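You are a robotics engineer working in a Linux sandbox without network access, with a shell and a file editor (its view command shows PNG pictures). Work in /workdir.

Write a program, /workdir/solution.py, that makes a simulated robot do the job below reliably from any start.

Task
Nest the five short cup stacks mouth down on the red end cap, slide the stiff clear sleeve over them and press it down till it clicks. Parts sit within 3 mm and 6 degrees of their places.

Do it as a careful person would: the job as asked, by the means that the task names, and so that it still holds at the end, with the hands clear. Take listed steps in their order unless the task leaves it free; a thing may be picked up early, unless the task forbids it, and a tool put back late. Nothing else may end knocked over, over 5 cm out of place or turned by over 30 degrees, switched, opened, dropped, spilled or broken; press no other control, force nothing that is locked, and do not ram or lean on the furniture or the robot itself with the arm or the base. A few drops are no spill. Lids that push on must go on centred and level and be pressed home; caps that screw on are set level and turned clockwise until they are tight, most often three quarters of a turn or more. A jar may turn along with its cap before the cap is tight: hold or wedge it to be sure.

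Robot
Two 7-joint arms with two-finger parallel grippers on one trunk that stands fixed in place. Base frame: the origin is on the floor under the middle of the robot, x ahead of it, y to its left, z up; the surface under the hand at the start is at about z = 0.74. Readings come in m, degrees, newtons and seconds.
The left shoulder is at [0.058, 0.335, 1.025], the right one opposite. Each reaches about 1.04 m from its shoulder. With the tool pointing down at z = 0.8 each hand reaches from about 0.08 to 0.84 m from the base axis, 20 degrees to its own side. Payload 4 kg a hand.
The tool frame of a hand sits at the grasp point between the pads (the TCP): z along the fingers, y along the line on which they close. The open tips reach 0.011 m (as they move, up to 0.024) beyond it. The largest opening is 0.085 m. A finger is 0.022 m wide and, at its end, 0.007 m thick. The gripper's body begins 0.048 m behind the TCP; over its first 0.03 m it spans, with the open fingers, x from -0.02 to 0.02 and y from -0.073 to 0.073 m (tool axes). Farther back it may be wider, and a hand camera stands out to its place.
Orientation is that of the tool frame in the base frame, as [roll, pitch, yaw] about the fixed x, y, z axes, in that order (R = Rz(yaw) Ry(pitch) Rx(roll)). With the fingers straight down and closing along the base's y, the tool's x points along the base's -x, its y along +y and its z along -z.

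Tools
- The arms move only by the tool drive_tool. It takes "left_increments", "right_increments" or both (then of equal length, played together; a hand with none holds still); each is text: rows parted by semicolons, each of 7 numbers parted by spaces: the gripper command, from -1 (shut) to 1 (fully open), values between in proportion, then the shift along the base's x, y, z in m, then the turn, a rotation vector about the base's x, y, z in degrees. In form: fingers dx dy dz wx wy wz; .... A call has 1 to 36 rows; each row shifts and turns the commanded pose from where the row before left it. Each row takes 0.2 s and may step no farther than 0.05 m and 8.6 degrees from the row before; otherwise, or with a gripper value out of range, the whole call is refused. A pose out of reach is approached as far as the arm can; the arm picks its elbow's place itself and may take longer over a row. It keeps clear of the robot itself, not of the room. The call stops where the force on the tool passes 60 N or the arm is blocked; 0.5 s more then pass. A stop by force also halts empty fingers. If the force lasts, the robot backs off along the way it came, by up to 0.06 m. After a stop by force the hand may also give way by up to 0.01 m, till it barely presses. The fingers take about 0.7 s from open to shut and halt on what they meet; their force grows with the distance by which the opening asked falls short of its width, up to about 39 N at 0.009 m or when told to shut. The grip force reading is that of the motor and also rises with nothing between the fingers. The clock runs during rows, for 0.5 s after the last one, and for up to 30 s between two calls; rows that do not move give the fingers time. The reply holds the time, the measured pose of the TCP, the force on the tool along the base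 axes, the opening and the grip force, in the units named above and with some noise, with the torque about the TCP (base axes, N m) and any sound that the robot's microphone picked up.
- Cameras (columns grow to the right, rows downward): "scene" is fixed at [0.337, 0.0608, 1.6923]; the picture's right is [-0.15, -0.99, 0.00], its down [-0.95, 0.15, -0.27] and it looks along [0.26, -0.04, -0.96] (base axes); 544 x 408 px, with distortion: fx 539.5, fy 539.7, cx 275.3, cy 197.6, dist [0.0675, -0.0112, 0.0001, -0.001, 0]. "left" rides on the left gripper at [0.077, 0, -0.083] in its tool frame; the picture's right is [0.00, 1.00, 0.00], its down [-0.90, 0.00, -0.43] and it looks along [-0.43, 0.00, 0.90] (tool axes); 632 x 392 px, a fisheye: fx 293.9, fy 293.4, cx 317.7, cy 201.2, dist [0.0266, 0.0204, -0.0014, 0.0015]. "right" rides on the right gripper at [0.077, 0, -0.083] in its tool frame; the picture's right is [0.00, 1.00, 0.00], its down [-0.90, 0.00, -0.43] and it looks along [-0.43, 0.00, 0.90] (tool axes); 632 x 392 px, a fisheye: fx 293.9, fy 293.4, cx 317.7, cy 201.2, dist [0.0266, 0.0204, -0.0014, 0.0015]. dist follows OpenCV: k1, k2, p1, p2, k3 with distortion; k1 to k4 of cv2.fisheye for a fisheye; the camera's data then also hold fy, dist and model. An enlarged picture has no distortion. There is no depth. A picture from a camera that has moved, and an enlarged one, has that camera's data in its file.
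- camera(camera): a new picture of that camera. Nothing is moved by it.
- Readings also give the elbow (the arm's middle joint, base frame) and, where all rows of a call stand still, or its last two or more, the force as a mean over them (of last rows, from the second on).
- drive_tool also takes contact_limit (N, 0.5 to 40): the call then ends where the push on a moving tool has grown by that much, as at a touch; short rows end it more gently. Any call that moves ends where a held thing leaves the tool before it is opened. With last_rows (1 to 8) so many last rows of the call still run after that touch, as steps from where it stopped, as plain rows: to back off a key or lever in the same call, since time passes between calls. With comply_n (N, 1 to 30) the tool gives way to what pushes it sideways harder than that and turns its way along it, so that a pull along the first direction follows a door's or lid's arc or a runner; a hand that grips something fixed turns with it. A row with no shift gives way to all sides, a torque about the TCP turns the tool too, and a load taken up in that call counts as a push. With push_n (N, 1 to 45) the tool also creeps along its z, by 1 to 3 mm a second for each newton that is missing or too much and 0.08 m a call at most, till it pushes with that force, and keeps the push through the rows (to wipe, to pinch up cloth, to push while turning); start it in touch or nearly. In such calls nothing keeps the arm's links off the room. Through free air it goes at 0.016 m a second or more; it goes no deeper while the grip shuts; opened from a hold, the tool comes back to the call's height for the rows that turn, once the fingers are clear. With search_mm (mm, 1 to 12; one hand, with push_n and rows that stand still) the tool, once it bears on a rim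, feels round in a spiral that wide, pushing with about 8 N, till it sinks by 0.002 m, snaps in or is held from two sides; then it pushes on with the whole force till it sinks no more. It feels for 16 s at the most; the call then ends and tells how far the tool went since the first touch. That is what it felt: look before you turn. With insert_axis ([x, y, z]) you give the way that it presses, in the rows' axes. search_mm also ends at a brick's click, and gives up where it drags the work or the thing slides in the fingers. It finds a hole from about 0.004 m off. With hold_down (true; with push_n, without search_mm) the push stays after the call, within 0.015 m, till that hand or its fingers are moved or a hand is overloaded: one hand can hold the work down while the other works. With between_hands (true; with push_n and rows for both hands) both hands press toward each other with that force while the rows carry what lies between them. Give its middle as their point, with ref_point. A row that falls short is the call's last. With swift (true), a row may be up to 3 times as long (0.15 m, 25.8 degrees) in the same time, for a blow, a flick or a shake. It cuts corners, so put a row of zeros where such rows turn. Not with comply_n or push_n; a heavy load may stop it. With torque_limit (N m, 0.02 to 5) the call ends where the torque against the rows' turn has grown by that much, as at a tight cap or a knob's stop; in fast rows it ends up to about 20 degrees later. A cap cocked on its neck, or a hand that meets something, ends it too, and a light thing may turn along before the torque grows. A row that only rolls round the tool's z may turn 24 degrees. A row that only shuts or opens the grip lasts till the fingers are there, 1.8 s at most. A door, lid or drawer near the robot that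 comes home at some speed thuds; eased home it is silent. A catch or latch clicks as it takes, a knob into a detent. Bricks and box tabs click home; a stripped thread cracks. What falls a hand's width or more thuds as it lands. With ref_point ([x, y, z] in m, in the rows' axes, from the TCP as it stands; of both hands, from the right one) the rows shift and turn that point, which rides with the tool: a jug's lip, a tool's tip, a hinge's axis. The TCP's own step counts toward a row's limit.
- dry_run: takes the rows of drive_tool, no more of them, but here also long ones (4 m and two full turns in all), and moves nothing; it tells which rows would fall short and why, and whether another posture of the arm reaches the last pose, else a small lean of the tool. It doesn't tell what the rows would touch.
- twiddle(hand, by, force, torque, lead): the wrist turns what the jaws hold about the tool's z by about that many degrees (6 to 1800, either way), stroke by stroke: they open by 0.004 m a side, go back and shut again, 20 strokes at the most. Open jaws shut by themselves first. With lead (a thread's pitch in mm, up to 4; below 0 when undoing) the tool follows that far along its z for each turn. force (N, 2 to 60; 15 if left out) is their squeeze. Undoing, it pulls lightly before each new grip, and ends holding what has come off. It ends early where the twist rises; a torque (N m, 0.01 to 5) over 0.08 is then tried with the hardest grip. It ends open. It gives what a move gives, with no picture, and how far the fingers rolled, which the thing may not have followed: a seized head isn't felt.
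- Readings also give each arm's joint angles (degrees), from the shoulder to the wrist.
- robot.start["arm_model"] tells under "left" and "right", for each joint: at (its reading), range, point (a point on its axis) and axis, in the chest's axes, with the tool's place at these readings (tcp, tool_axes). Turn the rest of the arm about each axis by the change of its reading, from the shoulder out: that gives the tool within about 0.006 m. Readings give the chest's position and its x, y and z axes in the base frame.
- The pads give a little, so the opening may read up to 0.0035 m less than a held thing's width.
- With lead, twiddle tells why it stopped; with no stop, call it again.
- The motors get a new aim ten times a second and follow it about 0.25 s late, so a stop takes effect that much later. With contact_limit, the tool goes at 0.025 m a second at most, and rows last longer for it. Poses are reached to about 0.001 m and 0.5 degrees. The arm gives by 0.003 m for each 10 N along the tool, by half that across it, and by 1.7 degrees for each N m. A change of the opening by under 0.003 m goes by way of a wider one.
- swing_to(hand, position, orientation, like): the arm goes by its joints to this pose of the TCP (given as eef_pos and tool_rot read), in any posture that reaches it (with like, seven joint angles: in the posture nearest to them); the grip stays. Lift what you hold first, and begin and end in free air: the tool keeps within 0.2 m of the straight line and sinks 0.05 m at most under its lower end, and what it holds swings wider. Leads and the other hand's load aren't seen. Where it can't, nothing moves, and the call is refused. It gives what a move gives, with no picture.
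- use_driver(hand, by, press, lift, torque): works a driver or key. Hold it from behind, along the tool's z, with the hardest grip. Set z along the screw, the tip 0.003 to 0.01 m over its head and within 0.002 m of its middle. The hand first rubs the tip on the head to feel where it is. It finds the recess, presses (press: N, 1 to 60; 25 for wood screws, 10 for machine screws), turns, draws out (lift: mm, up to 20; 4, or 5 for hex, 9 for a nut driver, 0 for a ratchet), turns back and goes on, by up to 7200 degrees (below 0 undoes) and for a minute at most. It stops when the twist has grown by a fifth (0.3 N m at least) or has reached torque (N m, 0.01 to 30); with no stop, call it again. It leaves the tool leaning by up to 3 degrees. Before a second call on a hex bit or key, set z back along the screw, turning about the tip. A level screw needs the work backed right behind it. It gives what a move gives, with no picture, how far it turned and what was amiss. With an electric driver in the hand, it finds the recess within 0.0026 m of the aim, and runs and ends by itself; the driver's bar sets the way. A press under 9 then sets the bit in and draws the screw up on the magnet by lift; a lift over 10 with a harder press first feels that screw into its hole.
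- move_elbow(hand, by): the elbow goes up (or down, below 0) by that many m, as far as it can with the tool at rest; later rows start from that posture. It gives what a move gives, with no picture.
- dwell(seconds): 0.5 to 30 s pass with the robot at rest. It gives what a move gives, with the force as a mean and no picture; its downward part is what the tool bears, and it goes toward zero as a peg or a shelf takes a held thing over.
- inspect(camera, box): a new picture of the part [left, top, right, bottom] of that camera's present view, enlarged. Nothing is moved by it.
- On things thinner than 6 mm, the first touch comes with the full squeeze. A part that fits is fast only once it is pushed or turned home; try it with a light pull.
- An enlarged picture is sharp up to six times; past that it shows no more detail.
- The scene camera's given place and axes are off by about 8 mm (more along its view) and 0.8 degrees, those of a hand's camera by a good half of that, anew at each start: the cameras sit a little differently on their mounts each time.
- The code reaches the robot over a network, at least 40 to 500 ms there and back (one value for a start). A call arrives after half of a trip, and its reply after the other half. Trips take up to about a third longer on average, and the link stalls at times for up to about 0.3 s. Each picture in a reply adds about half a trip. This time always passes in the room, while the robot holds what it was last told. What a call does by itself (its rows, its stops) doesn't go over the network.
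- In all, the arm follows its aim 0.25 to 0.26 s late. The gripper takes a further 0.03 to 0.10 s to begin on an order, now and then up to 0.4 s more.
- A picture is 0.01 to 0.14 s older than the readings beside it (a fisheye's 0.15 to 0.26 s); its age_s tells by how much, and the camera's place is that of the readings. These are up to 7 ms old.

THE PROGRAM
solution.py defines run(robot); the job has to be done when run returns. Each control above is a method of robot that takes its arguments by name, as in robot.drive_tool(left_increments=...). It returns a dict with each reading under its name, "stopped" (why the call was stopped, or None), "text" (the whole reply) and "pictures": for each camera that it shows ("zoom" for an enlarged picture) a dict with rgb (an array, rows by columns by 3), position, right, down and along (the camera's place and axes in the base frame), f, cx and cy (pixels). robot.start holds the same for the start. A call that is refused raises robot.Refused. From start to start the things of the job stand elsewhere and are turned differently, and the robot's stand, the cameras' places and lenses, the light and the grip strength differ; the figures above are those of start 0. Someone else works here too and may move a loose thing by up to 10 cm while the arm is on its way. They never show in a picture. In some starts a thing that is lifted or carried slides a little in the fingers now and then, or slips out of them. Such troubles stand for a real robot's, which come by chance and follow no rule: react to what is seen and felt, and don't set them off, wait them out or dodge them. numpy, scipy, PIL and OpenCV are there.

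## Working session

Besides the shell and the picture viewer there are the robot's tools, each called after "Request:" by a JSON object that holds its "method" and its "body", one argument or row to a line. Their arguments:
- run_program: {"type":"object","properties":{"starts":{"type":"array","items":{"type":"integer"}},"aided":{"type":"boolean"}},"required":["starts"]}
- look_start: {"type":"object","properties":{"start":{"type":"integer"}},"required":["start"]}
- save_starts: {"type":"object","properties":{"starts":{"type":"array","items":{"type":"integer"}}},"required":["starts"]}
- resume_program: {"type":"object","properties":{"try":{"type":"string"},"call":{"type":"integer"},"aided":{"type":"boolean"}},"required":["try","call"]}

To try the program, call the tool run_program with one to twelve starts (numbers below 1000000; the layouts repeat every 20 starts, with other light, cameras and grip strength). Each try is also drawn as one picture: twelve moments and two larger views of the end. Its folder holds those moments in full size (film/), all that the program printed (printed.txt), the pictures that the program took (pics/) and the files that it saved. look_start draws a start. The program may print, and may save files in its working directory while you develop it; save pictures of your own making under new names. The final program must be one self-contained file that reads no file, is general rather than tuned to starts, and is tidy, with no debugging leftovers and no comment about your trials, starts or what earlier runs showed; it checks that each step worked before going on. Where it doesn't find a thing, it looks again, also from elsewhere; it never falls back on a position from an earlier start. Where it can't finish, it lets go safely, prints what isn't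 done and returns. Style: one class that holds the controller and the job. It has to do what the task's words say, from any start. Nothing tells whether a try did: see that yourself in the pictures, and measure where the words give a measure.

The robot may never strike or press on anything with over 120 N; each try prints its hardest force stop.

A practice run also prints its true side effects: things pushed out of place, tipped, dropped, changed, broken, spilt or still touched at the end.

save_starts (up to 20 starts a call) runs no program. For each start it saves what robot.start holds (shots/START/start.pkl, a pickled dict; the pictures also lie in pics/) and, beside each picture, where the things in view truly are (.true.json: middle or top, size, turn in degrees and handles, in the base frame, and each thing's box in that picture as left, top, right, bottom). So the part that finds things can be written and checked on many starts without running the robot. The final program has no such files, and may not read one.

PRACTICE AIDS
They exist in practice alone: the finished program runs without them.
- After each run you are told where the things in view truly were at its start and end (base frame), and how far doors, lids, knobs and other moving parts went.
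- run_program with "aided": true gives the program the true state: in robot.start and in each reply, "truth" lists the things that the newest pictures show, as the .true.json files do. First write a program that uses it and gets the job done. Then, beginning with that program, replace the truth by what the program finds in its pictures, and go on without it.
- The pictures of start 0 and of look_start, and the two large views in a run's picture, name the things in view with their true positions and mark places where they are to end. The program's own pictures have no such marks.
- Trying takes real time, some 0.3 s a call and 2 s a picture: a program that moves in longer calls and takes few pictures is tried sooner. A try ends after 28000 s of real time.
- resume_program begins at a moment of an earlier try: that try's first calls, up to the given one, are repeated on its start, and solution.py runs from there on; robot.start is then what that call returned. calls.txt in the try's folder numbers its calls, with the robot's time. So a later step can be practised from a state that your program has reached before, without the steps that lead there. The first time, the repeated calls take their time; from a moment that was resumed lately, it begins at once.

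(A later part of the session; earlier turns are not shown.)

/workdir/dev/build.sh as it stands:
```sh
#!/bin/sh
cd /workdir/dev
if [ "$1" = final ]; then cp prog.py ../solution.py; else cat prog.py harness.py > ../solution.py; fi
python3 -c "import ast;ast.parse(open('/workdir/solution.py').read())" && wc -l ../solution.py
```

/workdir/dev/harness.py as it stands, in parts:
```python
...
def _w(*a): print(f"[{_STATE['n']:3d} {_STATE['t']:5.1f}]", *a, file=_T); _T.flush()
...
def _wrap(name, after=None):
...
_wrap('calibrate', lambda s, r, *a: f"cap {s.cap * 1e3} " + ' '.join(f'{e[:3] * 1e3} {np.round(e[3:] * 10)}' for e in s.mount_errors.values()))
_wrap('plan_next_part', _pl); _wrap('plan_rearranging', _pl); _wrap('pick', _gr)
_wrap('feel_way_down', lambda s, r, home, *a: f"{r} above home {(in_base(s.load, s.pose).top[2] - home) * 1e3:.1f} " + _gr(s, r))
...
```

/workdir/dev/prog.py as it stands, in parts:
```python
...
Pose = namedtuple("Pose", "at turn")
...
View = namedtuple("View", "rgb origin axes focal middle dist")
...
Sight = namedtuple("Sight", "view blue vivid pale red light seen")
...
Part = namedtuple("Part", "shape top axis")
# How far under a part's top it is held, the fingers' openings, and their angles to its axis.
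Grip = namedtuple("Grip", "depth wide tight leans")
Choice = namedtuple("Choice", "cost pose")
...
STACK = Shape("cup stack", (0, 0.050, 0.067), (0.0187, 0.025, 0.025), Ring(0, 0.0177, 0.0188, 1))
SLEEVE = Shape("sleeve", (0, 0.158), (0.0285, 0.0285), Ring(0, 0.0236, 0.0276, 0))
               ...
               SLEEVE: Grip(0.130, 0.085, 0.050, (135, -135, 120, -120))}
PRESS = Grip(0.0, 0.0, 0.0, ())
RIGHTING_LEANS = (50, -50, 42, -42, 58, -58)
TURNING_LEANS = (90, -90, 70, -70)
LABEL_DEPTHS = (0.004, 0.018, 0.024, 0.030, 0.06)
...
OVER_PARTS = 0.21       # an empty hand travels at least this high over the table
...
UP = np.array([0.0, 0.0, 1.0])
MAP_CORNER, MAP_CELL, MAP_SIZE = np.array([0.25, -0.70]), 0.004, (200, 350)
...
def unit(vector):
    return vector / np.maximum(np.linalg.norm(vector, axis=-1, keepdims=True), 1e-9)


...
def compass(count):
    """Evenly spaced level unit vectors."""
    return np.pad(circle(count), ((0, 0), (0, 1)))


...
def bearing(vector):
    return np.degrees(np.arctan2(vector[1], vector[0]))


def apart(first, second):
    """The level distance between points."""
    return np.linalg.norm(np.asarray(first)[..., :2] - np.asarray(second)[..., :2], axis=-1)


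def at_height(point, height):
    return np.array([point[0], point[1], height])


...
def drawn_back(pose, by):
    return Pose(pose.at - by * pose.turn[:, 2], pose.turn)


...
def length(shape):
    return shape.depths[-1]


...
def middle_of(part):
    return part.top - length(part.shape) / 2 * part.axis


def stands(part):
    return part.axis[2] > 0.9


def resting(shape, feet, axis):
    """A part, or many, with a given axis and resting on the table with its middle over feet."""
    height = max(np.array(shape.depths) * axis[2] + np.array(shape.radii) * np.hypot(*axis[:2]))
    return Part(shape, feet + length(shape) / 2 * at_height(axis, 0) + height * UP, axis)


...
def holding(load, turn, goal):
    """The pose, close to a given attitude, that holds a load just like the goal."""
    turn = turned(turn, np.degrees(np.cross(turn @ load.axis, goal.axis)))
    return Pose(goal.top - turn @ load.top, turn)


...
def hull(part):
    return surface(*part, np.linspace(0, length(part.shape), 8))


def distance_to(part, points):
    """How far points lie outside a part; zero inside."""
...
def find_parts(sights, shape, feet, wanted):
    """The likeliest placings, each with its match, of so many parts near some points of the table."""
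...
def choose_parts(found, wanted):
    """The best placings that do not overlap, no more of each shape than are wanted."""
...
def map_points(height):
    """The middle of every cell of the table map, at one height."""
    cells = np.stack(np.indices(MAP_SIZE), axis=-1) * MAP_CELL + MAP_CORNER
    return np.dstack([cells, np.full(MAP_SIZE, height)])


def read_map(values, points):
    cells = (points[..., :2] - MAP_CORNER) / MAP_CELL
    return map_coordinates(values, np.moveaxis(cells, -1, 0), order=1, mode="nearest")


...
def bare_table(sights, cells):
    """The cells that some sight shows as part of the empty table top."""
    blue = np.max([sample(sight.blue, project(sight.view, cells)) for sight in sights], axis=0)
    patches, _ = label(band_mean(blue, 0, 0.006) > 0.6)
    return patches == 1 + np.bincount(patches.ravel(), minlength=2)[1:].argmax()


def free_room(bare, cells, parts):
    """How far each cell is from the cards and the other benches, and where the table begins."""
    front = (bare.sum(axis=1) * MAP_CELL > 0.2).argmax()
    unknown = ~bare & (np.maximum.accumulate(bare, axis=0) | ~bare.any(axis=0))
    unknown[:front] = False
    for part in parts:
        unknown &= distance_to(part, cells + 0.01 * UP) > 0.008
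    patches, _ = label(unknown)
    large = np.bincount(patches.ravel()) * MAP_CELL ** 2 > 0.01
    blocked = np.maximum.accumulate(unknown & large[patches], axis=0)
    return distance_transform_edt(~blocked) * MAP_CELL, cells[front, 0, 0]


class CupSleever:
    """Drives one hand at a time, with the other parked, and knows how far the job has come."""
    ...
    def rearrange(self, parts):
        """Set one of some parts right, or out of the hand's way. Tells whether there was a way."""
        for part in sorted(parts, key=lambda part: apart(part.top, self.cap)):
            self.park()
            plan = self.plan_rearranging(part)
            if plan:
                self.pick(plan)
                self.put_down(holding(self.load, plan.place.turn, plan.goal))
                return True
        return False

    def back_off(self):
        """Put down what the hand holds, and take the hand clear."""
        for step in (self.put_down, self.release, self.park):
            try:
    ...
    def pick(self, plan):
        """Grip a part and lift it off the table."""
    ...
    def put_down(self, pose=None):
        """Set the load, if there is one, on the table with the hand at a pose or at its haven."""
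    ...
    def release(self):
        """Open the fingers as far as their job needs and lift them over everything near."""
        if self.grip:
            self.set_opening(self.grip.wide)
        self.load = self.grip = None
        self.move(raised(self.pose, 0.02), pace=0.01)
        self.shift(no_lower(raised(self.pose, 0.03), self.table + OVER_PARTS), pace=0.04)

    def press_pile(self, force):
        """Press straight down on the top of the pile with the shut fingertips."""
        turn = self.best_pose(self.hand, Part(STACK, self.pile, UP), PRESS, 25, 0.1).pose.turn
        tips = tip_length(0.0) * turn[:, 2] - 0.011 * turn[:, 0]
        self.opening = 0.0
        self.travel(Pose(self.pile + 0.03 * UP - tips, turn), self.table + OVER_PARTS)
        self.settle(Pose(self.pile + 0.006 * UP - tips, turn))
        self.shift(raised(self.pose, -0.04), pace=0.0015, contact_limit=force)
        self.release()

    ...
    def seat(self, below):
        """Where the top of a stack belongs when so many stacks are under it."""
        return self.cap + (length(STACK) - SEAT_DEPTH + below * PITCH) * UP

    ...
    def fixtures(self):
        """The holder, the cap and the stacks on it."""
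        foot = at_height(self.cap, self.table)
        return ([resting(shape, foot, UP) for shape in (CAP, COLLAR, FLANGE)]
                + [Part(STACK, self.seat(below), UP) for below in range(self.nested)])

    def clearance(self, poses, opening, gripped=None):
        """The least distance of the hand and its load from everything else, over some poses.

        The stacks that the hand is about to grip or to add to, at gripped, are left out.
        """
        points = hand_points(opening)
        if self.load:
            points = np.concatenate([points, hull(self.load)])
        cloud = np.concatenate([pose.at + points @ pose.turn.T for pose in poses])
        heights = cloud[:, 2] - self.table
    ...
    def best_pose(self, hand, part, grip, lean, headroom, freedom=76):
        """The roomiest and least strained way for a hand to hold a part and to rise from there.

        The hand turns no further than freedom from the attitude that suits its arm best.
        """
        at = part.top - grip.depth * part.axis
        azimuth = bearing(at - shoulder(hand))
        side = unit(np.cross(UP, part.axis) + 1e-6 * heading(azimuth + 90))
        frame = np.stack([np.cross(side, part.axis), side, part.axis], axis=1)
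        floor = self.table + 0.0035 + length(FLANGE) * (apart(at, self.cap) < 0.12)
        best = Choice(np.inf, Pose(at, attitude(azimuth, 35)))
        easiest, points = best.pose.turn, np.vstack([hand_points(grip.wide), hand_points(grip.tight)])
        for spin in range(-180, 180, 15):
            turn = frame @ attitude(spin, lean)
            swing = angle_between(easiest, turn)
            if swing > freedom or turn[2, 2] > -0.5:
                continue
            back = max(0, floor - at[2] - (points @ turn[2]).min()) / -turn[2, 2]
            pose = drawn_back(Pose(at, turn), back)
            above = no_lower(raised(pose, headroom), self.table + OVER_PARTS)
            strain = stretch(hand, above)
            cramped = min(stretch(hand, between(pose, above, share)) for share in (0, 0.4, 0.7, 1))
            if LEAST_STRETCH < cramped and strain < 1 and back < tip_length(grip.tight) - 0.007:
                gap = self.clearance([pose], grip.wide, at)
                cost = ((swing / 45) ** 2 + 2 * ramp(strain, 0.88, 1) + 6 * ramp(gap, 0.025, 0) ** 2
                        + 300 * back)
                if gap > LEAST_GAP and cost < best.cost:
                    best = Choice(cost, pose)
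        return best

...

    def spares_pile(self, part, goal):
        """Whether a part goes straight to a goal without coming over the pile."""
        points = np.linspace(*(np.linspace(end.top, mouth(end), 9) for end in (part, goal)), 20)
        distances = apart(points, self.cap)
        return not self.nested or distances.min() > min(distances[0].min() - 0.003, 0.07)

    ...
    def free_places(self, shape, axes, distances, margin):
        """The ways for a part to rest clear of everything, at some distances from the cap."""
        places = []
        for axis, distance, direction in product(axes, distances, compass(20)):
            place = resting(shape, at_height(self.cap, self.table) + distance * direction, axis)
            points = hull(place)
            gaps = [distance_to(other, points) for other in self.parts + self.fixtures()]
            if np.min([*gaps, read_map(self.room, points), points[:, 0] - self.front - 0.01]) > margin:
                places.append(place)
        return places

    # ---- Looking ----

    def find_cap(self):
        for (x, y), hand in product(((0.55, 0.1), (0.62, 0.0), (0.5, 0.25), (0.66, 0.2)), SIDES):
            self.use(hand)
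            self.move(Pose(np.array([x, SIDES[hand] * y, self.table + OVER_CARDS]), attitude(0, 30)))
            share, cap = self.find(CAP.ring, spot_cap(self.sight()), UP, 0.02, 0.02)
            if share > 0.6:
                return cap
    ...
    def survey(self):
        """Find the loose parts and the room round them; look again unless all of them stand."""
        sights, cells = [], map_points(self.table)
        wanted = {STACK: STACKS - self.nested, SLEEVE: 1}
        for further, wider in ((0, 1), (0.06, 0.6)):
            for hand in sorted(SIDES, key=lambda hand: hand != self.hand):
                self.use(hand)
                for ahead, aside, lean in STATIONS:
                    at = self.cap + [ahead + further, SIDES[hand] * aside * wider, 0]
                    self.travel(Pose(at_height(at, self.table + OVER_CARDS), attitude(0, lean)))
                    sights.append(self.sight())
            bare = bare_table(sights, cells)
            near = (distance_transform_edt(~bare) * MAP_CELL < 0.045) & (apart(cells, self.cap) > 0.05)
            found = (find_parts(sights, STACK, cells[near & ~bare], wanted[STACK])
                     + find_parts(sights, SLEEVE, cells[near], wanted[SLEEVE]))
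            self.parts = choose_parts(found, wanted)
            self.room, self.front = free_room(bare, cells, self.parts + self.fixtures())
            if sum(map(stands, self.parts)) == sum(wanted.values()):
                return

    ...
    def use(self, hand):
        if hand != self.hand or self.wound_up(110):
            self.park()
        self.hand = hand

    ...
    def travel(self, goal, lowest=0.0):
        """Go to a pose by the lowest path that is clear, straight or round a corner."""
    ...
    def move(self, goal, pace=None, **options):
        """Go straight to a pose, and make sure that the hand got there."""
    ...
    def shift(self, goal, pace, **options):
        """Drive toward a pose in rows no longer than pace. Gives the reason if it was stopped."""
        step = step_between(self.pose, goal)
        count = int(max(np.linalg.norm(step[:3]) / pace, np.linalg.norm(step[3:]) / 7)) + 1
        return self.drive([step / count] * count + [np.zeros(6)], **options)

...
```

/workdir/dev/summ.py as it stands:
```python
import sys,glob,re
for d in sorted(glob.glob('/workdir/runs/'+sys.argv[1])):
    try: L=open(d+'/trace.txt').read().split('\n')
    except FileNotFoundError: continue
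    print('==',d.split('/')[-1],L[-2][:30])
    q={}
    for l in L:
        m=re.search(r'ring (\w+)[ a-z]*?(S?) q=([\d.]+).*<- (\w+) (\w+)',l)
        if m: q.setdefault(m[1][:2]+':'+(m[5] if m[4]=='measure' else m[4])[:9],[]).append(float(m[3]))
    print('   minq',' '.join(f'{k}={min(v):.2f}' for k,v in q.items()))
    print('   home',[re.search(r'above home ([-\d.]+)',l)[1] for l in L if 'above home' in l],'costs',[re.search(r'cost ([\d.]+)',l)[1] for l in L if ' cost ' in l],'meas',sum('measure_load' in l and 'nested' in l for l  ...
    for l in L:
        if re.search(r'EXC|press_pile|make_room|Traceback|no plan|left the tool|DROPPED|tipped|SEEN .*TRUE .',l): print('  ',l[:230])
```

```bash
cd /workdir/dev; python3 - <<'E'
s=open('prog.py').read()
def rep(a,b):
    global s
    assert s.count(a)==1,(s.count(a),a)
    s=s.replace(a,b)
rep('''# How far under a part's top it is held, the fingers' openings, and their angles to its axis.
Grip = namedtuple("Grip", "depth wide tight leans")''','''# How far under a part's top it is held, the fingers' openings, their angles to its axis, and how
# far short of that axis the grasp point stays.
Grip = namedtuple("Grip", "depth wide tight leans standoff", defaults=(0.0,))''')
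rep('''PRESS = Grip(0.0, 0.0, 0.0, ())
''','''PRESS = Grip(0.0, 0.0, 0.0, ())
CRADLE = Grip(0.025, 0.032, 0.032, (90, -90, 75, -75, 105, -105), 0.045)
''')
rep('''                self.put_down(holding(self.load, plan.place.turn, plan.goal))
                return True
''','''                self.put_down(holding(self.load, plan.place.turn, plan.goal))
                return True
            plan = None if stands(part) else self.plan_dragging(part)
            if plan:
                self.drag(plan)
                return True
''')
rep('''    def press_pile(self, force):''','''    def drag(self, plan):
        """Draw a lying part over the table, lengthwise first, with the fingertips on its back."""
        self.tried.append(plan.pick)
        self.use(plan.hand)
        self.opening = plan.grip.wide
        self.travel(drawn_back(plan.pick, 0.04), self.table + OVER_PARTS)
        if not self.shift(drawn_back(plan.pick, -0.02), pace=0.002, contact_limit=3):
            raise RuntimeError(f"the fingertips did not meet the {plan.part.shape.name}")
        whole, level = plan.goal.top - plan.part.top, unit(at_height(plan.part.axis, 0))
        for step in ((whole @ level) * level, whole - (whole @ level) * level):
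            self.shift(Pose(self.pose.at + step, self.pose.turn), pace=0.006, push_n=8,
                       insert_axis=[0, 0, -1])
        self.move(drawn_back(self.pose, 0.02), pace=0.005)
        self.release()

    def press_pile(self, force):''')
rep('''            back = max(0, floor - at[2] - (points @ turn[2]).min()) / -turn[2, 2]
            pose = drawn_back(Pose(at, turn), back)
''','''            pose = drawn_back(Pose(at, turn), grip.standoff)
            back = max(0, floor - pose.at[2] - (points @ turn[2]).min()) / -turn[2, 2]
            pose = drawn_back(pose, back)
''')
rep('''    def spares_pile(self, part, goal):
        """Whether a part goes straight to a goal without coming over the pile."""''','''    def plan_dragging(self, part):
        """How to draw a lying part out of a tight spot by its leading end."""
        level = unit(at_height(part.axis, 0))
        for distance, way, nearer in product((0, 0.06, 0.12, 0.18), (1, -1), (0, 0.045)):
            corner = part._replace(top=part.top + way * distance * level)
            goal = part._replace(top=corner.top - [nearer, 0, 0])
            if distance + nearer and self.spares_pile(part, corner) and self.is_free(goal, 0.025, part):
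                depth = CRADLE.depth if way > 0 else length(part.shape) - CRADLE.depth
                plans = self.plans(part, [goal], [CRADLE._replace(depth=depth)], 140)
                for plan in filter(self.can_follow, plans):
                    return plan
        return None

    def spares_pile(self, part, goal):
        """Whether a part goes straight to a goal without coming over the pile."""''')
rep("return not self.nested or distances.min()","return distances.min()")
a=s.index('        places = []\n        for axis, distance, direction'); b=s.index('    # ---- Looking ----')
s=s[:a]+'''        foot = at_height(self.cap, self.table)
        places = [resting(shape, foot + distance * direction, axis)
                  for axis, distance, direction in product(axes, distances, compass(20))]
        return [place for place in places if self.is_free(place, margin)]

    def is_free(self, place, margin, ignored=None):
        """Whether a part at some place is clear of the table's edge and of everything on it."""
        points = hull(place)
        gaps = [distance_to(other, points)
                for other in self.parts + self.fixtures() if other is not ignored]
        return np.min([*gaps, read_map(self.room, points), points[:, 0] - self.front - 0.01]) > margin

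'''+s[b:]
open('prog.py','w').write(s)
h=open('harness.py').read()
h=h.replace("_wrap('plan_rearranging', _pl);","_wrap('plan_rearranging', _pl); _wrap('plan_dragging', _pl); _wrap('drag');")
open('harness.py','w').write(h)
E
cat > mkres.py <<'E'
"""python3 mkres.py RUN NESTED ROUNDS: appends to solution.py a stub that reuses that run's calibration"""
import sys,re
T=open(f'/workdir/runs/{sys.argv[1]}/trace.txt').read()
v=[[float(y) for y in x.split()] for x in re.findall(r'\[([^\]]*)\]',re.search(r' cap (\[.*)',T)[1])]
open('/workdir/solution.py','a').write(f'''
_V = [np.array(x) for x in {v}]
CupSleever.find_cap = lambda self: _V[0] / 1e3
def _cal(self, cap):
    self.cap = cap; self.table = cap[2] - 0.025; self.nested = {sys.argv[2]}; self.pile = self.seat(self.nested - 1) if self.nested else cap
    self.mount_errors = {{'left': np.r_[_V[1] / 1e3, _V[2] / 10], 'right': np.r_[_V[3] / 1e3, _V[4] / 10]}}
    _w(' cap', *_V)
CupSleever.calibrate = _cal
ROUNDS = {sys.argv[3]}
''')
E
cat > t13.py <<'E'
import pickle,sys,time
from prog import *
import prog
np.set_printoptions(precision=3,suppress=True,linewidth=200)
for i in map(int,sys.argv[1:]):
    n,c,si,cap,T=pickle.load(open(f'/tmp/sv/{i:02d}.pkl','rb')); sights=[Sight(View(*s[0]),*s[1:]) for s in si]
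    C=CupSleever.__new__(CupSleever); C.cap=cap; C.table=cap[2]-.025; C.nested=sum(apart(t['centre'],cap)<0.03 and 'five' in t['name'] for t in T); C.load=None; C.tried=[]; C.hand='left'; C.can_follow=lambda p:True
    cells=map_points(C.table); bare=bare_table(sights,cells); near=(distance_transform_edt(~bare)*MAP_CELL<0.045)&(apart(cells,cap)>0.05)
    W={STACK:5-C.nested,SLEEVE:1}
    C.parts=choose_parts(find_parts(sights[:6],STACK,cells[near&~bare],W[STACK])+find_parts(sights[:6],SLEEVE,cells[near],1),W)
    C.room,C.front=free_room(bare,cells,C.parts+C.fixtures())
    for p in C.parts:
        if stands(p): continue
        print(n,c,'cap',cap,p.shape.name,middle_of(p),bearing(p.axis))
        for f in (C.plan_rearranging,C.plan_dragging):
            t=time.time(); q=f(p); print('  ',f.__name__,q and (q.hand,round(q.cost,1),q.grip.depth,'to',middle_of(q.goal),q.goal.axis,'z',q.pick.turn[:,2],q.place.turn[:,2],'x',q.pick.turn[:,0],q.place.turn[:,0]),f'{time.time()-t:.0f}s')
E
export OMP_NUM_THREADS=1 OPENBLAS_NUM_THREADS=1; (python3 t13.py 26 28 > /tmp/a.txt & python3 t13.py 12 13 14 20 >/tmp/b.txt; wait); cat /tmp/a.txt /tmp/b.txt
```

```text
017_start19 382 cap [ 0.721 -0.114  0.764] sleeve [ 0.793 -0.109  0.768] 87.38905308547979
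   plan_rearranging None 2s
   plan_dragging ('left', np.float64(12.9), 0.025, 'to', array([0.756, 0.071, 0.768]), array([0.046, 0.999, 0.   ]), 'z', array([ 0.671, -0.29 , -0.683]), array([ 0.671, -0.29 , -0.683]), 'x', array([ 0.227,  0.957, -0.183]), array([ 0.227,  0.957, -0.183])) 0s
013_start0 73 cap [ 0.669 -0.015  0.763] cup stack [0.752 0.015 0.761] -86.57935644698017
   plan_rearranging None 1s
   plan_dragging ('left', np.float64(8.0), 0.042, 'to', array([0.699, 0.135, 0.761]), array([ 0.059, -0.99 , -0.125]), 'z', array([ 0.493,  0.138, -0.859]), array([ 0.251,  0.136, -0.958]), 'x', array([ 0.059, -0.99 , -0.125]), array([ 0.059, -0.99 , -0.125])) 1s
013_start0 221 cap [ 0.669 -0.015  0.763] cup stack [0.676 0.139 0.761] 112.5
   plan_rearranging ('left', np.float64(6.4), 0.017, 'to', array([0.592, 0.223, 0.761]), array([-0.992,  0.   , -0.125]), 'z', array([ 0.048, -0.115, -0.992]), array([ 0.125,  0.   , -0.992]), 'x', array([ 0.38 , -0.917,  0.125]), array([ 0.992, -0.   ,  0.125])) 2s
   plan_dragging ('left', np.float64(3.1), 0.025, 'to', array([0.653, 0.194, 0.761]), array([-0.38 ,  0.917, -0.125]), 'z', array([ 0.285, -0.013, -0.958]), array([ 0.285, -0.013, -0.958]), 'x', array([ 0.38 , -0.917,  0.125]), array([ 0.38 , -0.917,  0.125])) 1s
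013_start0 221 cap [ 0.669 -0.015  0.763] cup stack [0.571 0.08  0.761] 164.3412871060397
   plan_rearranging ('left', np.float64(7.9), 0.017, 'to', array([0.523, 0.187, 0.772]), array([0., 0., 1.]), 'z', array([ 0.79 , -0.222, -0.571]), array([-0.143,  0.654, -0.743]), 'x', array([ 0.55 , -0.154,  0.821]), array([ 0.159, -0.726, -0.669])) 3s
   plan_dragging ('left', np.float64(0.9), 0.025, 'to', array([0.526, 0.08 , 0.761]), array([-0.955,  0.268, -0.125]), 'z', array([ 0.12 , -0.034, -0.992]), array([ 0.12 , -0.034, -0.992]), 'x', array([ 0.955, -0.268,  0.125]), array([ 0.955, -0.268,  0.125])) 1s
013_start0 221 cap [ 0.669 -0.015  0.763] cup stack [0.75  0.017 0.761] 101.63018808026744
   plan_rearranging None 1s
   plan_dragging None 0s
013_start0 304 cap [ 0.669 -0.015  0.763] cup stack [0.676 0.139 0.761] 112.5
   plan_rearranging ('left', np.float64(6.3), 0.017, 'to', array([0.548, 0.073, 0.761]), array([-0.803,  0.583, -0.125]), 'z', array([ 0.048, -0.115, -0.992]), array([ 0.101, -0.073, -0.992]), 'x', array([ 0.38 , -0.917,  0.125]), array([ 0.803, -0.583,  0.125])) 4s
   plan_dragging ('left', np.float64(2.8), 0.025, 'to', array([0.631, 0.139, 0.761]), array([-0.38 ,  0.917, -0.125]), 'z', array([ 0.285, -0.013, -0.958]), array([ 0.285, -0.013, -0.958]), 'x', array([ 0.38 , -0.917,  0.125]), array([ 0.38 , -0.917,  0.125])) 1s
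013_start0 304 cap [ 0.669 -0.015  0.763] cup stack [0.751 0.014 0.761] -86.57935644698017
   plan_rearranging None 1s
   plan_dragging None 0s
013_start5 489 cap [ 0.669 -0.065  0.763] sleeve [ 0.673 -0.172  0.767] 86.22863223458192
   plan_rearranging ('right', np.float64(8.9), 0.13, 'to', array([ 0.548, -0.153,  0.767]), array([-0.309,  0.951,  0.   ]), 'z', array([ 0.033,  0.499, -0.866]), array([-0.155,  0.476, -0.866]), 'x', array([0.057, 0.864, 0.5  ]), array([-0.268,  0.824,  0.5  ])) 1s
   plan_dragging ('right', np.float64(7.1), 0.133, 'to', array([ 0.665, -0.292,  0.767]), array([0.066, 0.998, 0.   ]), 'z', array([ 0.499, -0.033, -0.866]), array([ 0.499, -0.033, -0.866]), 'x', array([ 0.066,  0.998, -0.   ]), array([ 0.066,  0.998, -0.   ])) 0s
```

```bash
cd /workdir/dev; python3 - <<'E'
s=open('prog.py').read()
def rep(a,b):
    global s
    assert s.count(a)==1,(s.count(a),a)
    s=s.replace(a,b)
rep('''# How far under a part's top it is held, the fingers' openings, their angles to its axis, and how
# far short of that axis the grasp point stays.
Grip = namedtuple("Grip", "depth wide tight leans standoff", defaults=(0.0,))''','''# How far under a part's top it is held, the fingers' openings, their angles to its axis, how far
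# short of that axis the grasp point stays, and how steep the line between the fingers may be.
Grip = namedtuple("Grip", "depth wide tight leans standoff steepest", defaults=(0.0, 1.0))''')
rep("CRADLE = Grip(0.025, 0.032, 0.032, (90, -90, 75, -75, 105, -105), 0.045)","CRADLE = Grip(0.025, 0.038, 0.038, (90, -90, 75, -75, 105, -105), 0.04, 0.55)")
rep("if swing > freedom or turn[2, 2] > -0.5:","if swing > freedom or turn[2, 2] > -0.5 or abs(turn[2, 1]) > grip.steepest:")
a=s.index('        level = unit(at_height(part.axis, 0))\n        for distance'); b=s.index('    def spares_pile')
s=s[:a]+'''        level, plans = unit(at_height(part.axis, 0)), []
        for way, depth in ((1, CRADLE.depth), (-1, length(part.shape) - CRADLE.depth)):
            for distance, nearer in list(product((0, 0.06, 0.12, 0.18), (0, 0.045)))[1:]:
                corner = part._replace(top=part.top + way * distance * level)
                goal = part._replace(top=corner.top - [nearer, 0, 0])
                if self.spares_pile(part, corner) and self.is_free(goal, 0.025, part):
                    plans += self.plans(part, [goal], [CRADLE._replace(depth=depth)], 140)
                    break
        return next(filter(self.can_follow, sorted(plans, key=lambda plan: plan.cost)), None)

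'''+s[b:]
open('prog.py','w').write(s)
E
sed -i 's/sights\[:6\]/sights/g' t13.py
export OMP_NUM_THREADS=1 OPENBLAS_NUM_THREADS=1; (python3 t13.py 26 28 > /tmp/a.txt & python3 t13.py 12 29 >/tmp/b.txt; wait); cat /tmp/a.txt /tmp/b.txt; grep -n -A3 'DROPPED sleeve' ../runs/017_start1[89]/trace.txt | cut -c1-150; sed -n 212,222p ../runs/017_start19/calls.txt | cut -c1-150
```

```text
017_start18 443 cap [0.72  0.035 0.764] sleeve [ 0.777 -0.031  0.767] 76.78336680718296
   plan_rearranging None 1s
   plan_dragging ('right', np.float64(6.2), 0.133, 'to', array([ 0.705, -0.148,  0.767]), array([0.229, 0.974, 0.   ]), 'z', array([ 0.529,  0.142, -0.837]), array([ 0.303,  0.195, -0.933]), 'x', array([0.095, 0.97 , 0.224]), array([0.156, 0.956, 0.25 ])) 0s
017_start19 382 cap [ 0.721 -0.114  0.764] sleeve [ 0.793 -0.109  0.768] 89.12968436182659
   plan_rearranging None 1s
   plan_dragging ('left', np.float64(15.0), 0.025, 'to', array([0.751, 0.071, 0.768]), array([0.015, 1.   , 0.   ]), 'z', array([ 0.479, -0.266, -0.837]), array([ 0.479, -0.266, -0.837]), 'x', array([ 0.144,  0.964, -0.224]), array([ 0.144,  0.964, -0.224])) 0s
013_start0 73 cap [ 0.669 -0.015  0.763] cup stack [0.752 0.015 0.761] -86.57935644698017
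   plan_rearranging None 1s
   plan_dragging ('right', np.float64(8.9), 0.025, 'to', array([ 0.717, -0.165,  0.761]), array([ 0.059, -0.99 , -0.125]), 'z', array([ 0.251,  0.136, -0.958]), array([ 0.251,  0.136, -0.958]), 'x', array([-0.059,  0.99 ,  0.125]), array([-0.059,  0.99 ,  0.125])) 1s
017_start19 317 cap [ 0.721 -0.114  0.764] sleeve [ 0.793 -0.109  0.768] 89.12968436182659
   plan_rearranging None 2s
   plan_dragging ('left', np.float64(15.0), 0.025, 'to', array([0.751, 0.071, 0.768]), array([0.015, 1.   , 0.   ]), 'z', array([ 0.479, -0.266, -0.837]), array([ 0.479, -0.266, -0.837]), 'x', array([ 0.144,  0.964, -0.224]), array([ 0.144,  0.964, -0.224])) 0s
../runs/017_start18/trace.txt:216:[287 612.8]    DROPPED sleeve on 5 from cap 91 height 177
../runs/017_start18/trace.txt-217-[287 612.8]    EXC RuntimeError('dropped on purpose')
../runs/017_start18/trace.txt-218-[287 612.8] back_off right nested 5
../runs/017_start18/trace.txt-219-[287 612.8] put_down right nested 5
--
../runs/017_start19/trace.txt:147:[214 361.4]    DROPPED sleeve on 5 from cap 89 height 178
../runs/017_start19/trace.txt-148-[214 361.4]    EXC RuntimeError('dropped on purpose')
../runs/017_start19/trace.txt-149-[214 361.4] back_off right nested 5
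../runs/017_start19/trace.txt-150-[214 361.4] put_down right nested 5
212 358.0 s drive_tool
213 360.2 s drive_tool
214 361.4 s drive_tool
215 362.8 s drive_tool
216 364.1 s drive_tool
217 365.1 s drive_tool
218 367.9 s drive_tool
219 371.1 s drive_tool
220 371.2 s inspect
221 371.6 s inspect
222 374.6 s drive_tool
```

```bash
cd /workdir/dev; ./build.sh; python3 mkres.py 017_start19 5 6; tail -9 ../solution.py
```

```text
1372 ../solution.py

_V = [np.array(x) for x in [[720.5, -114.1, 764.5], [-3.5, 1.2, 1.1], [0.0, 2.0, 1.0], [4.6, 2.8, 5.9], [6.0, 3.0, 1.0]]]
CupSleever.find_cap = lambda self: _V[0] / 1e3
def _cal(self, cap):
    self.cap = cap; self.table = cap[2] - 0.025; self.nested = 5; self.pile = self.seat(self.nested - 1) if self.nested else cap
    self.mount_errors = {'left': np.r_[_V[1] / 1e3, _V[2] / 10], 'right': np.r_[_V[3] / 1e3, _V[4] / 10]}
    _w(' cap', *_V)
CupSleever.calibrate = _cal
ROUNDS = 6
```

Request:
{"method": "resume_program", "body": {
  "try": "017_start19",
  "call": 222,
  "aided": true
}}

```text
start 19: the program ran to its end; ended at 951 s after 181 calls; force stops 0; side effects: none; picture: runs/018_start19/film.png
truly, at the start (base frame, m): five-cup stack middle [0.582, 0.132, 0.773], turned -133.0 degrees; five-cup stack middle [0.69, 0.093, 0.773], turned 34.0 degrees; five-cup stack middle [0.74, -0.009, 0.773], turned -170.0 degrees; five-cup stack middle [0.68, 0.198, 0.773], turned -96.0 degrees; five-cup stack middle [0.591, -0.095, 0.773], turned -151.0 degrees; stiff clear sleeve middle [0.712, -0.361, 0.819], turned 120.0 degrees; red scrap tray middle [0.435, 0.39, 0.751], turned -90.0 degrees; brass cone nut middle [0.435, 0.51, 0.861], turned -90.0 degrees; nylon pilot cone middle [0.435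, 0.51, 0.835], turned -90.0 degrees; red sleeve end cap middle [0.72, -0.115, 0.756], turned -90.0 degrees; new curling die middle [0.435, 0.51, 0.81], turned -90.0 degrees; curling punch leaflet middle [0.704, 0.55, 0.873], turned -90.0 degrees; sleeving leaflet middle [0.907, -0.093, 0.873], turned -92.0 degrees
truly, at the end (base frame, m): five-cup stack middle [0.719, -0.116, 0.848], turned -146.0 degrees; five-cup stack middle [0.719, -0.117, 0.827], turned 19.0 degrees; five-cup stack middle [0.719, -0.116, 0.785], turned -177.0 degrees; five-cup stack middle [0.719, -0.117, 0.869], turned -124.0 degrees; five-cup stack middle [0.719, -0.116, 0.806], turned -155.0 degrees; stiff clear sleeve middle [0.642, -0.563, 0.768], turned 70.0 degrees; brass cone nut middle [0.435, 0.51, 0.861], turned -90.0 degrees; nylon pilot cone middle [0.435, 0.51, 0.835], turned -90.0 degrees; new curling die middle [0.435, 0.51, 0.81], turned -90.0 degrees; red scrap tray middle [0.435, 0.39, 0.751], turned -90.0 degrees; worn curling die middle [0.435, 0.615, 0.748], turned -78.0 degrees; curling punch leaflet middle [0.704, 0.55, 0.873], turned -90.0 degrees; yellow hose plug middle [0.385, -0.652, 0.748], turned -180.0 degrees; red hose plug middle [0.465, -0.662, 0.748], turned -180.0 degrees; blue hose plug middle [0.545, -0.657, 0.748], turned -180.0 degrees
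No part is within reach.
No part is within reach.
No part is within reach.
No part is within reach.
No part is within reach.
No part is within reach.
Not done: 5 of 5 stacks are nested and the sleeve is not on.
```

```bash
cd /workdir/dev; python3 summ.py '018*' | cut -c1-200; ls ../runs/018_start19/pics | head -20
```

```text
== 018_start19 [178 950.6] cpu 455.926158724
   minq fi:inspect_p=0.97
   home [] costs [] meas 0
   [ 28 432.2]    SEEN s[ 649 -548  768]@-16/0.0 n=1 TRUE s[0.642, -0.563, 0.768]/90
   [ 29 465.1]    no plan
   [ 29 465.1]    no plan
   [ 29 465.1]    no plan
   [ 57 523.5]    SEEN s[ 649 -548  768]@-16/0.0 n=1 TRUE s[0.642, -0.563, 0.768]/90
   [ 58 556.4]    no plan
   [ 58 556.4]    no plan
   [ 58 556.4]    no plan
   [ 86 623.2]    SEEN s[ 649 -549  768]@-17/0.0 n=1 TRUE s[0.642, -0.563, 0.768]/90
   [ 87 656.9]    no plan
   [ 87 656.9]    no plan
   [ 87 656.9]    no plan
   [115 715.5]    SEEN s[ 649 -550  768]@-17/0.0 n=1 TRUE s[0.642, -0.563, 0.768]/90
   [116 749.1]    no plan
   [116 749.1]    no plan
   [116 749.1]    no plan
   [145 810.8]    SEEN s[ 649 -548  768]@-16/0.0 n=1 TRUE s[0.642, -0.563, 0.768]/90
   [146 844.4]    no plan
   [146 844.4]    no plan
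   [146 844.4]    no plan
   [174 913.2]    SEEN s[ 650 -544  768]@-16/0.0 n=1 TRUE s[0.642, -0.563, 0.768]/90
   [175 946.1]    no plan
   [175 946.1]    no plan
   [175 946.1]    no plan
260_left.json
260_left.png
261_right.json
261_right.png
266_right.json
266_right.png
268_right.json
268_right.png
270_right.json
270_right.png
273_left.json
273_left.png
275_left.json
275_left.png
277_left.json
277_left.png
280_left.json
280_left.png
282_left.json
282_left.png
```

View /workdir/runs/018_start19/film.png

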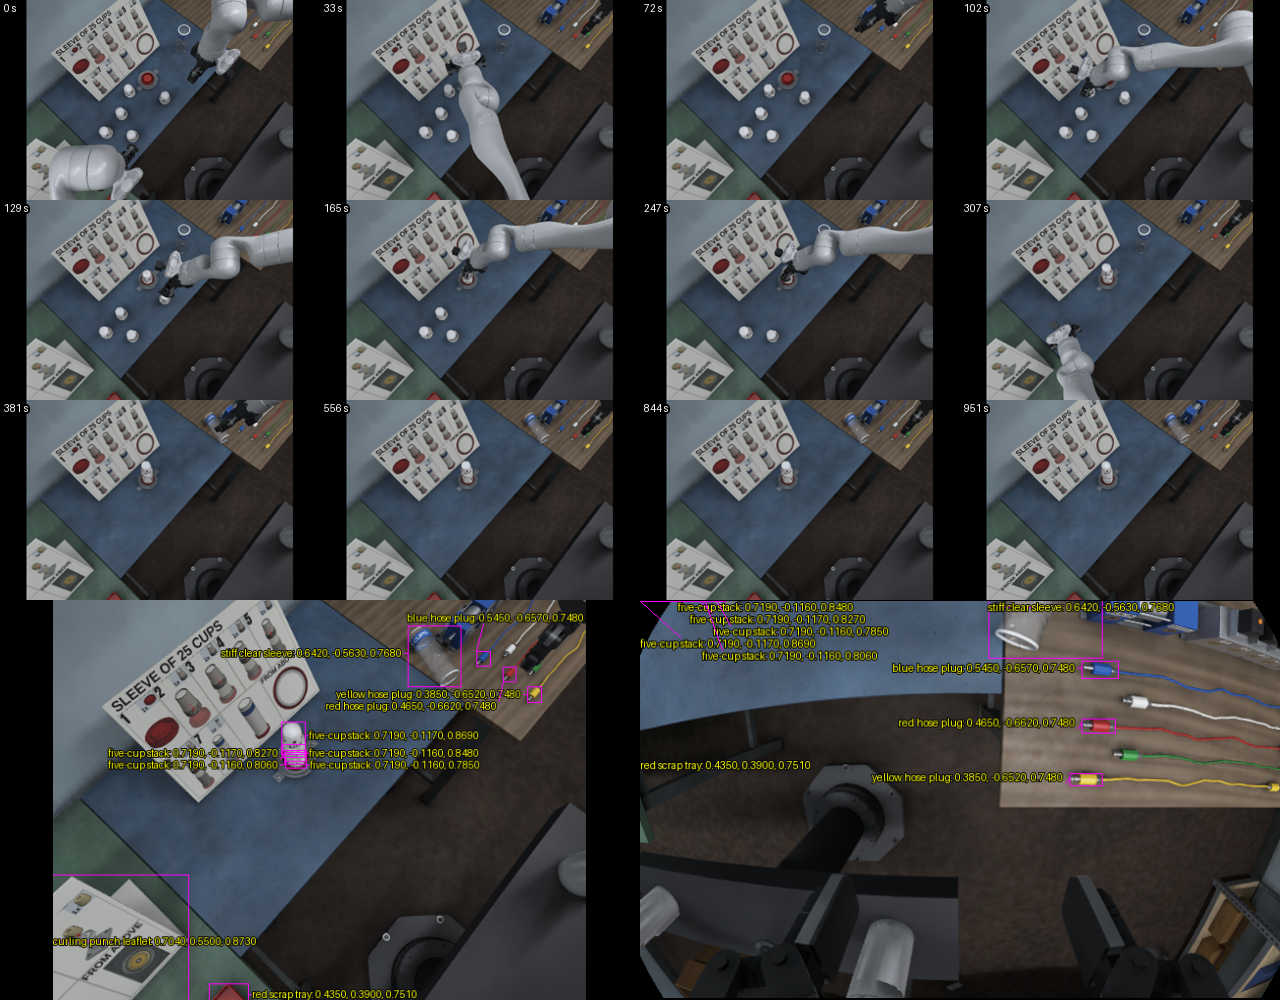

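```bash
cd /workdir/dev; python3 - <<'E'
s=open('prog.py').read()
def rep(a,b):
    global s
    assert s.count(a)==1,(s.count(a),a)
    s=s.replace(a,b)
rep('''    """How far each cell is from the cards and the other benches, and where the table begins."""''','''    """How far each cell is from the cards and the other benches, and where the table begins.

    Where a part has rolled onto the edge of another bench, a lane to it is left open.
    """''')
rep('''    return distance_transform_edt(~blocked)''','''    aside = distance_transform_edt(bare.any(axis=0)) * MAP_CELL < 0.025
    for part in parts:
        lane = aside & (distance_to(part, cells + 0.025 * UP) < 0.055)
        blocked &= ~np.maximum.accumulate(lane[::-1], axis=0)[::-1]
    return distance_transform_edt(~blocked)''')
rep('''            near = (distance_transform_edt(~bare) * MAP_CELL < 0.045) & (apart(cells, self.cap) > 0.05)
            found = (find_parts(sights, STACK, cells[near & ~bare], wanted[STACK])
                     + find_parts(sights, SLEEVE, cells[near], wanted[SLEEVE]))
''','''            off = distance_transform_edt(~bare) * MAP_CELL + (apart(cells, self.cap) < 0.05)
            found = (find_parts(sights, STACK, cells[~bare & (off < 0.045)], wanted[STACK])
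                     + find_parts(sights, SLEEVE, cells[off < 0.045 + further], wanted[SLEEVE]))
''')
open('prog.py','w').write(s)
E
./build.sh; python3 mkres.py 017_start19 5 7
```

```text
1379 ../solution.py
```

Request:
{"method": "resume_program", "body": {
  "try": "017_start19",
  "call": 222,
  "aided": true
}}

```text
start 19: the program ran to its end; ended at 737 s after 148 calls; force stops 0; side effects: none; picture: runs/019_start19/film.png
truly, at the start (base frame, m): five-cup stack middle [0.582, 0.132, 0.773], turned -133.0 degrees; five-cup stack middle [0.69, 0.093, 0.773], turned 34.0 degrees; five-cup stack middle [0.74, -0.009, 0.773], turned -170.0 degrees; five-cup stack middle [0.68, 0.198, 0.773], turned -96.0 degrees; five-cup stack middle [0.591, -0.095, 0.773], turned -151.0 degrees; stiff clear sleeve middle [0.712, -0.361, 0.819], turned 120.0 degrees; red scrap tray middle [0.435, 0.39, 0.751], turned -90.0 degrees; brass cone nut middle [0.435, 0.51, 0.861], turned -90.0 degrees; nylon pilot cone middle [0.435, 0.51, 0.835], turned -90.0 degrees; red sleeve end cap middle [0.72, -0.115, 0.756], turned -90.0 degrees; new curling die middle [0.435, 0.51, 0.81], turned -90.0 degrees; curling punch leaflet middle [0.704, 0.55, 0.873], turned -90.0 degrees; sleeving leaflet middle [0.907, -0.093, 0.873], turned -92.0 degrees
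truly, at the end (base frame, m): five-cup stack middle [0.72, -0.113, 0.848], turned -146.0 degrees; five-cup stack middle [0.72, -0.113, 0.827], turned 19.0 degrees; five-cup stack middle [0.72, -0.114, 0.785], turned -177.0 degrees; five-cup stack middle [0.72, -0.114, 0.869], turned -124.0 degrees; five-cup stack middle [0.72, -0.114, 0.806], turned -155.0 degrees; stiff clear sleeve middle [0.72, -0.115, 0.831], turned 127.0 degrees; brass cone nut middle [0.435, 0.51, 0.861], turned -90.0 degrees; nylon pilot cone middle [0.435, 0.51, 0.835], turned -90.0 degrees; new curling die middle [0.435, 0.51, 0.81], turned -90.0 degrees; red scrap tray middle [0.435, 0.39, 0.751], turned -90.0 degrees; worn curling die middle [0.435, 0.615, 0.748], turned -78.0 degrees; curling punch leaflet middle [0.704, 0.55, 0.873], turned -90.0 degrees; yellow hose plug middle [0.385, -0.652, 0.748], turned -180.0 degrees; red hose plug middle [0.465, -0.662, 0.748], turned -180.0 degrees; blue hose plug middle [0.545, -0.657, 0.748], turned -180.0 degrees
Done: five stacks are nested on the cap and the sleeve has clicked home.
```

```bash
cd /workdir/dev; python3 summ.py '019*' | cut -c1-220; grep -v 'cand cup\|ring ' ../runs/019_start19/trace.txt | cut -c1-170 | head -70
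```

```text
== 019_start19 [145 736.9] cpu 222.695371349
   minq fi:inspect_p=0.93 cl:straddle=0.72 mo:measure_l=0.82 cl:measure_l=0.62 cl:inspect_p=0.97
   home ['1.6'] costs ['5.4', '6.3', '0.2'] meas 1
   [ 29 441.6]    SEEN s[ 649 -548  768]@-16/0.0 n=1 TRUE s[0.642, -0.563, 0.768]/90
   [ 31 474.6]    tipped [ 9.6 -2.8  0. ] -> [ 574.7 -127.1  768. ] [-3.1  9.5  0. ] grip 0.13 z [ 6.8 -2.  -7.1] [-2.2  6.7 -7.1] x [ 6.8 -2.   7.1] [-2.2  6.7  7.1]
   [ 74 574.3]    SEEN s[ 595 -199  768]@109/0.0 n=1 TRUE s[0.593, -0.2, 0.768]/90
   [ 76 607.1]    tipped [-3.2  9.5  0. ] -> [599.1 -25.9 897.5] [ 0.  0. 10.] grip 0.023 z [ 2.1 -6.1 -7.7] [ 6.7  3.8 -6.4] x [-2.5  7.3 -6.4] [5.6 3.2 7.7]
[  0   0.0] work None nested 0
[  2 379.3]  cap [ 720.5 -114.1  764.5] [-3.5  1.2  1.1] [0. 2. 1.] [4.6 2.8 5.9] [6. 3. 1.]
[  2 379.3] survey right nested 5
[ 16 395.5]    cand sleeve 0.12 [ 606. -493.  898.] [0. 0. 1.]
[ 16 395.5]    cand sleeve 0.10 [630. 340. 898.] [0. 0. 1.]
[ 16 395.5]    cand sleeve 0.11 [ 662. -523.  898.] [0. 0. 1.]
[ 16 395.5]    cand sleeve 0.10 [ 490. -453.  898.] [0. 0. 1.]
[ 16 395.5]    cand sleeve 0.36 [ 725. -575.  768.] [ 1.  -0.3  0. ]
[ 16 395.5]    cand sleeve 0.17 [836. -37. 768.] [-0. -1.  0.]
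[ 16 395.5]    cand sleeve 0.15 [ 806. -273.  768.] [-1.   0.1  0. ]
[ 16 395.5]    cand sleeve 0.17 [ 832. -143.  768.] [0. 1. 0.]
[ 29 441.6]    cand sleeve 0.16 [638. 361. 898.] [0. 0. 1.]
[ 29 441.6]    cand sleeve 0.12 [ 999. -337.  898.] [0. 0. 1.]
[ 29 441.6]    cand sleeve 0.15 [1041. -227.  898.] [0. 0. 1.]
[ 29 441.6]    cand sleeve 0.12 [ 958. -593.  898.] [0. 0. 1.]
[ 29 441.6]    cand sleeve 0.38 [ 725. -570.  768.] [ 1.  -0.3  0. ]
[ 29 441.6]    cand sleeve 0.27 [ 544. -671.  768.] [-0.3 -0.9  0. ]
[ 29 441.6]    cand sleeve 0.27 [ 717. -606.  768.] [ 1.  -0.2  0. ]
[ 29 441.6]    cand sleeve 0.23 [ 559. -671.  768.] [ 0.3 -1.   0. ]
[ 29 441.6]    SEEN s[ 649 -548  768]@-16/0.0 n=1 TRUE s[0.642, -0.563, 0.768]/90
[ 29 441.6] rearrange right nested 5
[ 30 474.6] plan_rearranging right nested 5
[ 31 474.6]    dry every row is in reach
[ 31 474.6]    tipped [ 9.6 -2.8  0. ] -> [ 574.7 -127.1  768. ] [-3.1  9.5  0. ] grip 0.13 z [ 6.8 -2.  -7.1] [-2.2  6.7 -7.1] x [ 6.8 -2.   7.1] [-2.2  6.7  7.1]
[ 31 474.6]    plan right cost 5.4 top [ 725.1 -569.5  768. ] az -16/108 lean 45
[ 31 474.6] pick right nested 5
[ 38 490.6]    width 0.056 force 16.0 joints [-38.0, 49.9, -19.9, 123.1, -7.7, -36.2, 23.3]
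[ 38 490.6] put_down right nested 5
[ 42 501.9]    ! None stopped in row 11 (right hand): the force on the tool changed by as mu [0.615, -0.2516, 0.7694] [-0.1, -0.3, 1.0]
[ 45 506.8] work right nested 5
[ 45 506.8] inspect_pile right nested 5
[ 48 511.4]    nested 5 sleeved False pile-cap [ -0.5  -3.7 138.3]
[ 48 511.4] survey right nested 5
[ 61 527.8]    cand sleeve 0.14 [ 603. -130.  898.] [0. 0. 1.]
[ 61 527.8]    cand sleeve 0.13 [ 586. -223.  898.] [0. 0. 1.]
[ 61 527.8]    cand sleeve 0.11 [ 625. -297.  740.] [-0. -0. -1.]
[ 61 527.8]    cand sleeve 0.13 [637. 346. 898.] [0. 0. 1.]
[ 61 527.8]    cand sleeve 0.79 [ 570. -124.  768.] [-0.3  0.9  0. ]
[ 61 527.8]    cand sleeve 0.28 [ 633. -311.  768.] [ 0.3 -0.9  0. ]
[ 61 527.8]    cand sleeve 0.15 [ 805. -274.  768.] [-1.   0.1  0. ]
[ 61 527.8]    cand sleeve 0.16 [ 833. -144.  768.] [0. 1. 0.]
[ 74 574.3]    cand sleeve 0.15 [638. 361. 898.] [0. 0. 1.]
[ 74 574.3]    cand sleeve 0.12 [ 998. -337.  898.] [0. 0. 1.]
[ 74 574.3]    cand sleeve 0.12 [526. 240. 898.] [0. 0. 1.]
[ 74 574.3]    cand sleeve 0.12 [1036.  118.  898.] [0. 0. 1.]
[ 74 574.3]    cand sleeve 0.79 [ 569. -124.  768.] [-0.3  0.9  0. ]
[ 74 574.3]    cand sleeve 0.26 [ 543. -664.  768.] [-0.4 -0.9  0. ]
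[ 74 574.3]    cand sleeve 0.29 [ 631. -311.  768.] [ 0.3 -1.   0. ]
[ 74 574.3]    cand sleeve 0.23 [ 561. -669.  768.] [ 0.3 -1.   0. ]
[ 74 574.3]    SEEN s[ 595 -199  768]@109/0.0 n=1 TRUE s[0.593, -0.2, 0.768]/90
[ 74 574.3] rearrange right nested 5
[ 75 607.1] plan_rearranging right nested 5
[ 76 607.1]    dry every row is in reach
[ 76 607.1]    tipped [-3.2  9.5  0. ] -> [599.1 -25.9 897.5] [ 0.  0. 10.] grip 0.023 z [ 2.1 -6.1 -7.7] [ 6.7  3.8 -6.4] x [-2.5  7.3 -6.4] [5.6 3.2 7.7]
[ 76 607.1]    plan right cost 6.3 top [ 569.4 -124.   768. ] az -71/30 lean 40
[ 76 607.1] pick right nested 5
[ 83 625.6]    width 0.0567 force 15.8 joints [29.1, 61.7, -20.2, 74.4, 55.8, 77.0, 38.2]
[ 83 625.6] put_down right nested 5
[ 87 635.5]    ! None stopped in row 10 (right hand): the force on the tool changed by as mu [0.5991, -0.0264, 0.8767] [-1.7, 0.2, -0.1]
[ 90 639.9] work right nested 5
[ 90 639.9] inspect_pile right nested 5
[ 93 642.6]    nested 5 sleeved False pile-cap [ -0.7  -2.8 138.8]
[ 93 642.6] survey right nested 5
[106 660.6]    cand sleeve 0.82 [600. -25. 898.] [0. 0. 1.]
[106 660.6]    cand sleeve 0.14 [597. -72. 898.] [0. 0. 1.]
[106 660.6]    cand sleeve 0.11 [590.  23. 898.] [0. 0. 1.]
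[106 660.6]    cand sleeve 0.10 [550. -32. 898.] [0. 0. 1.]
[106 660.6]    SEEN  n=1 TRUE 
[106 660.6] rearrange left nested 5
[106 660.6] plan_next_part left nested 5
```

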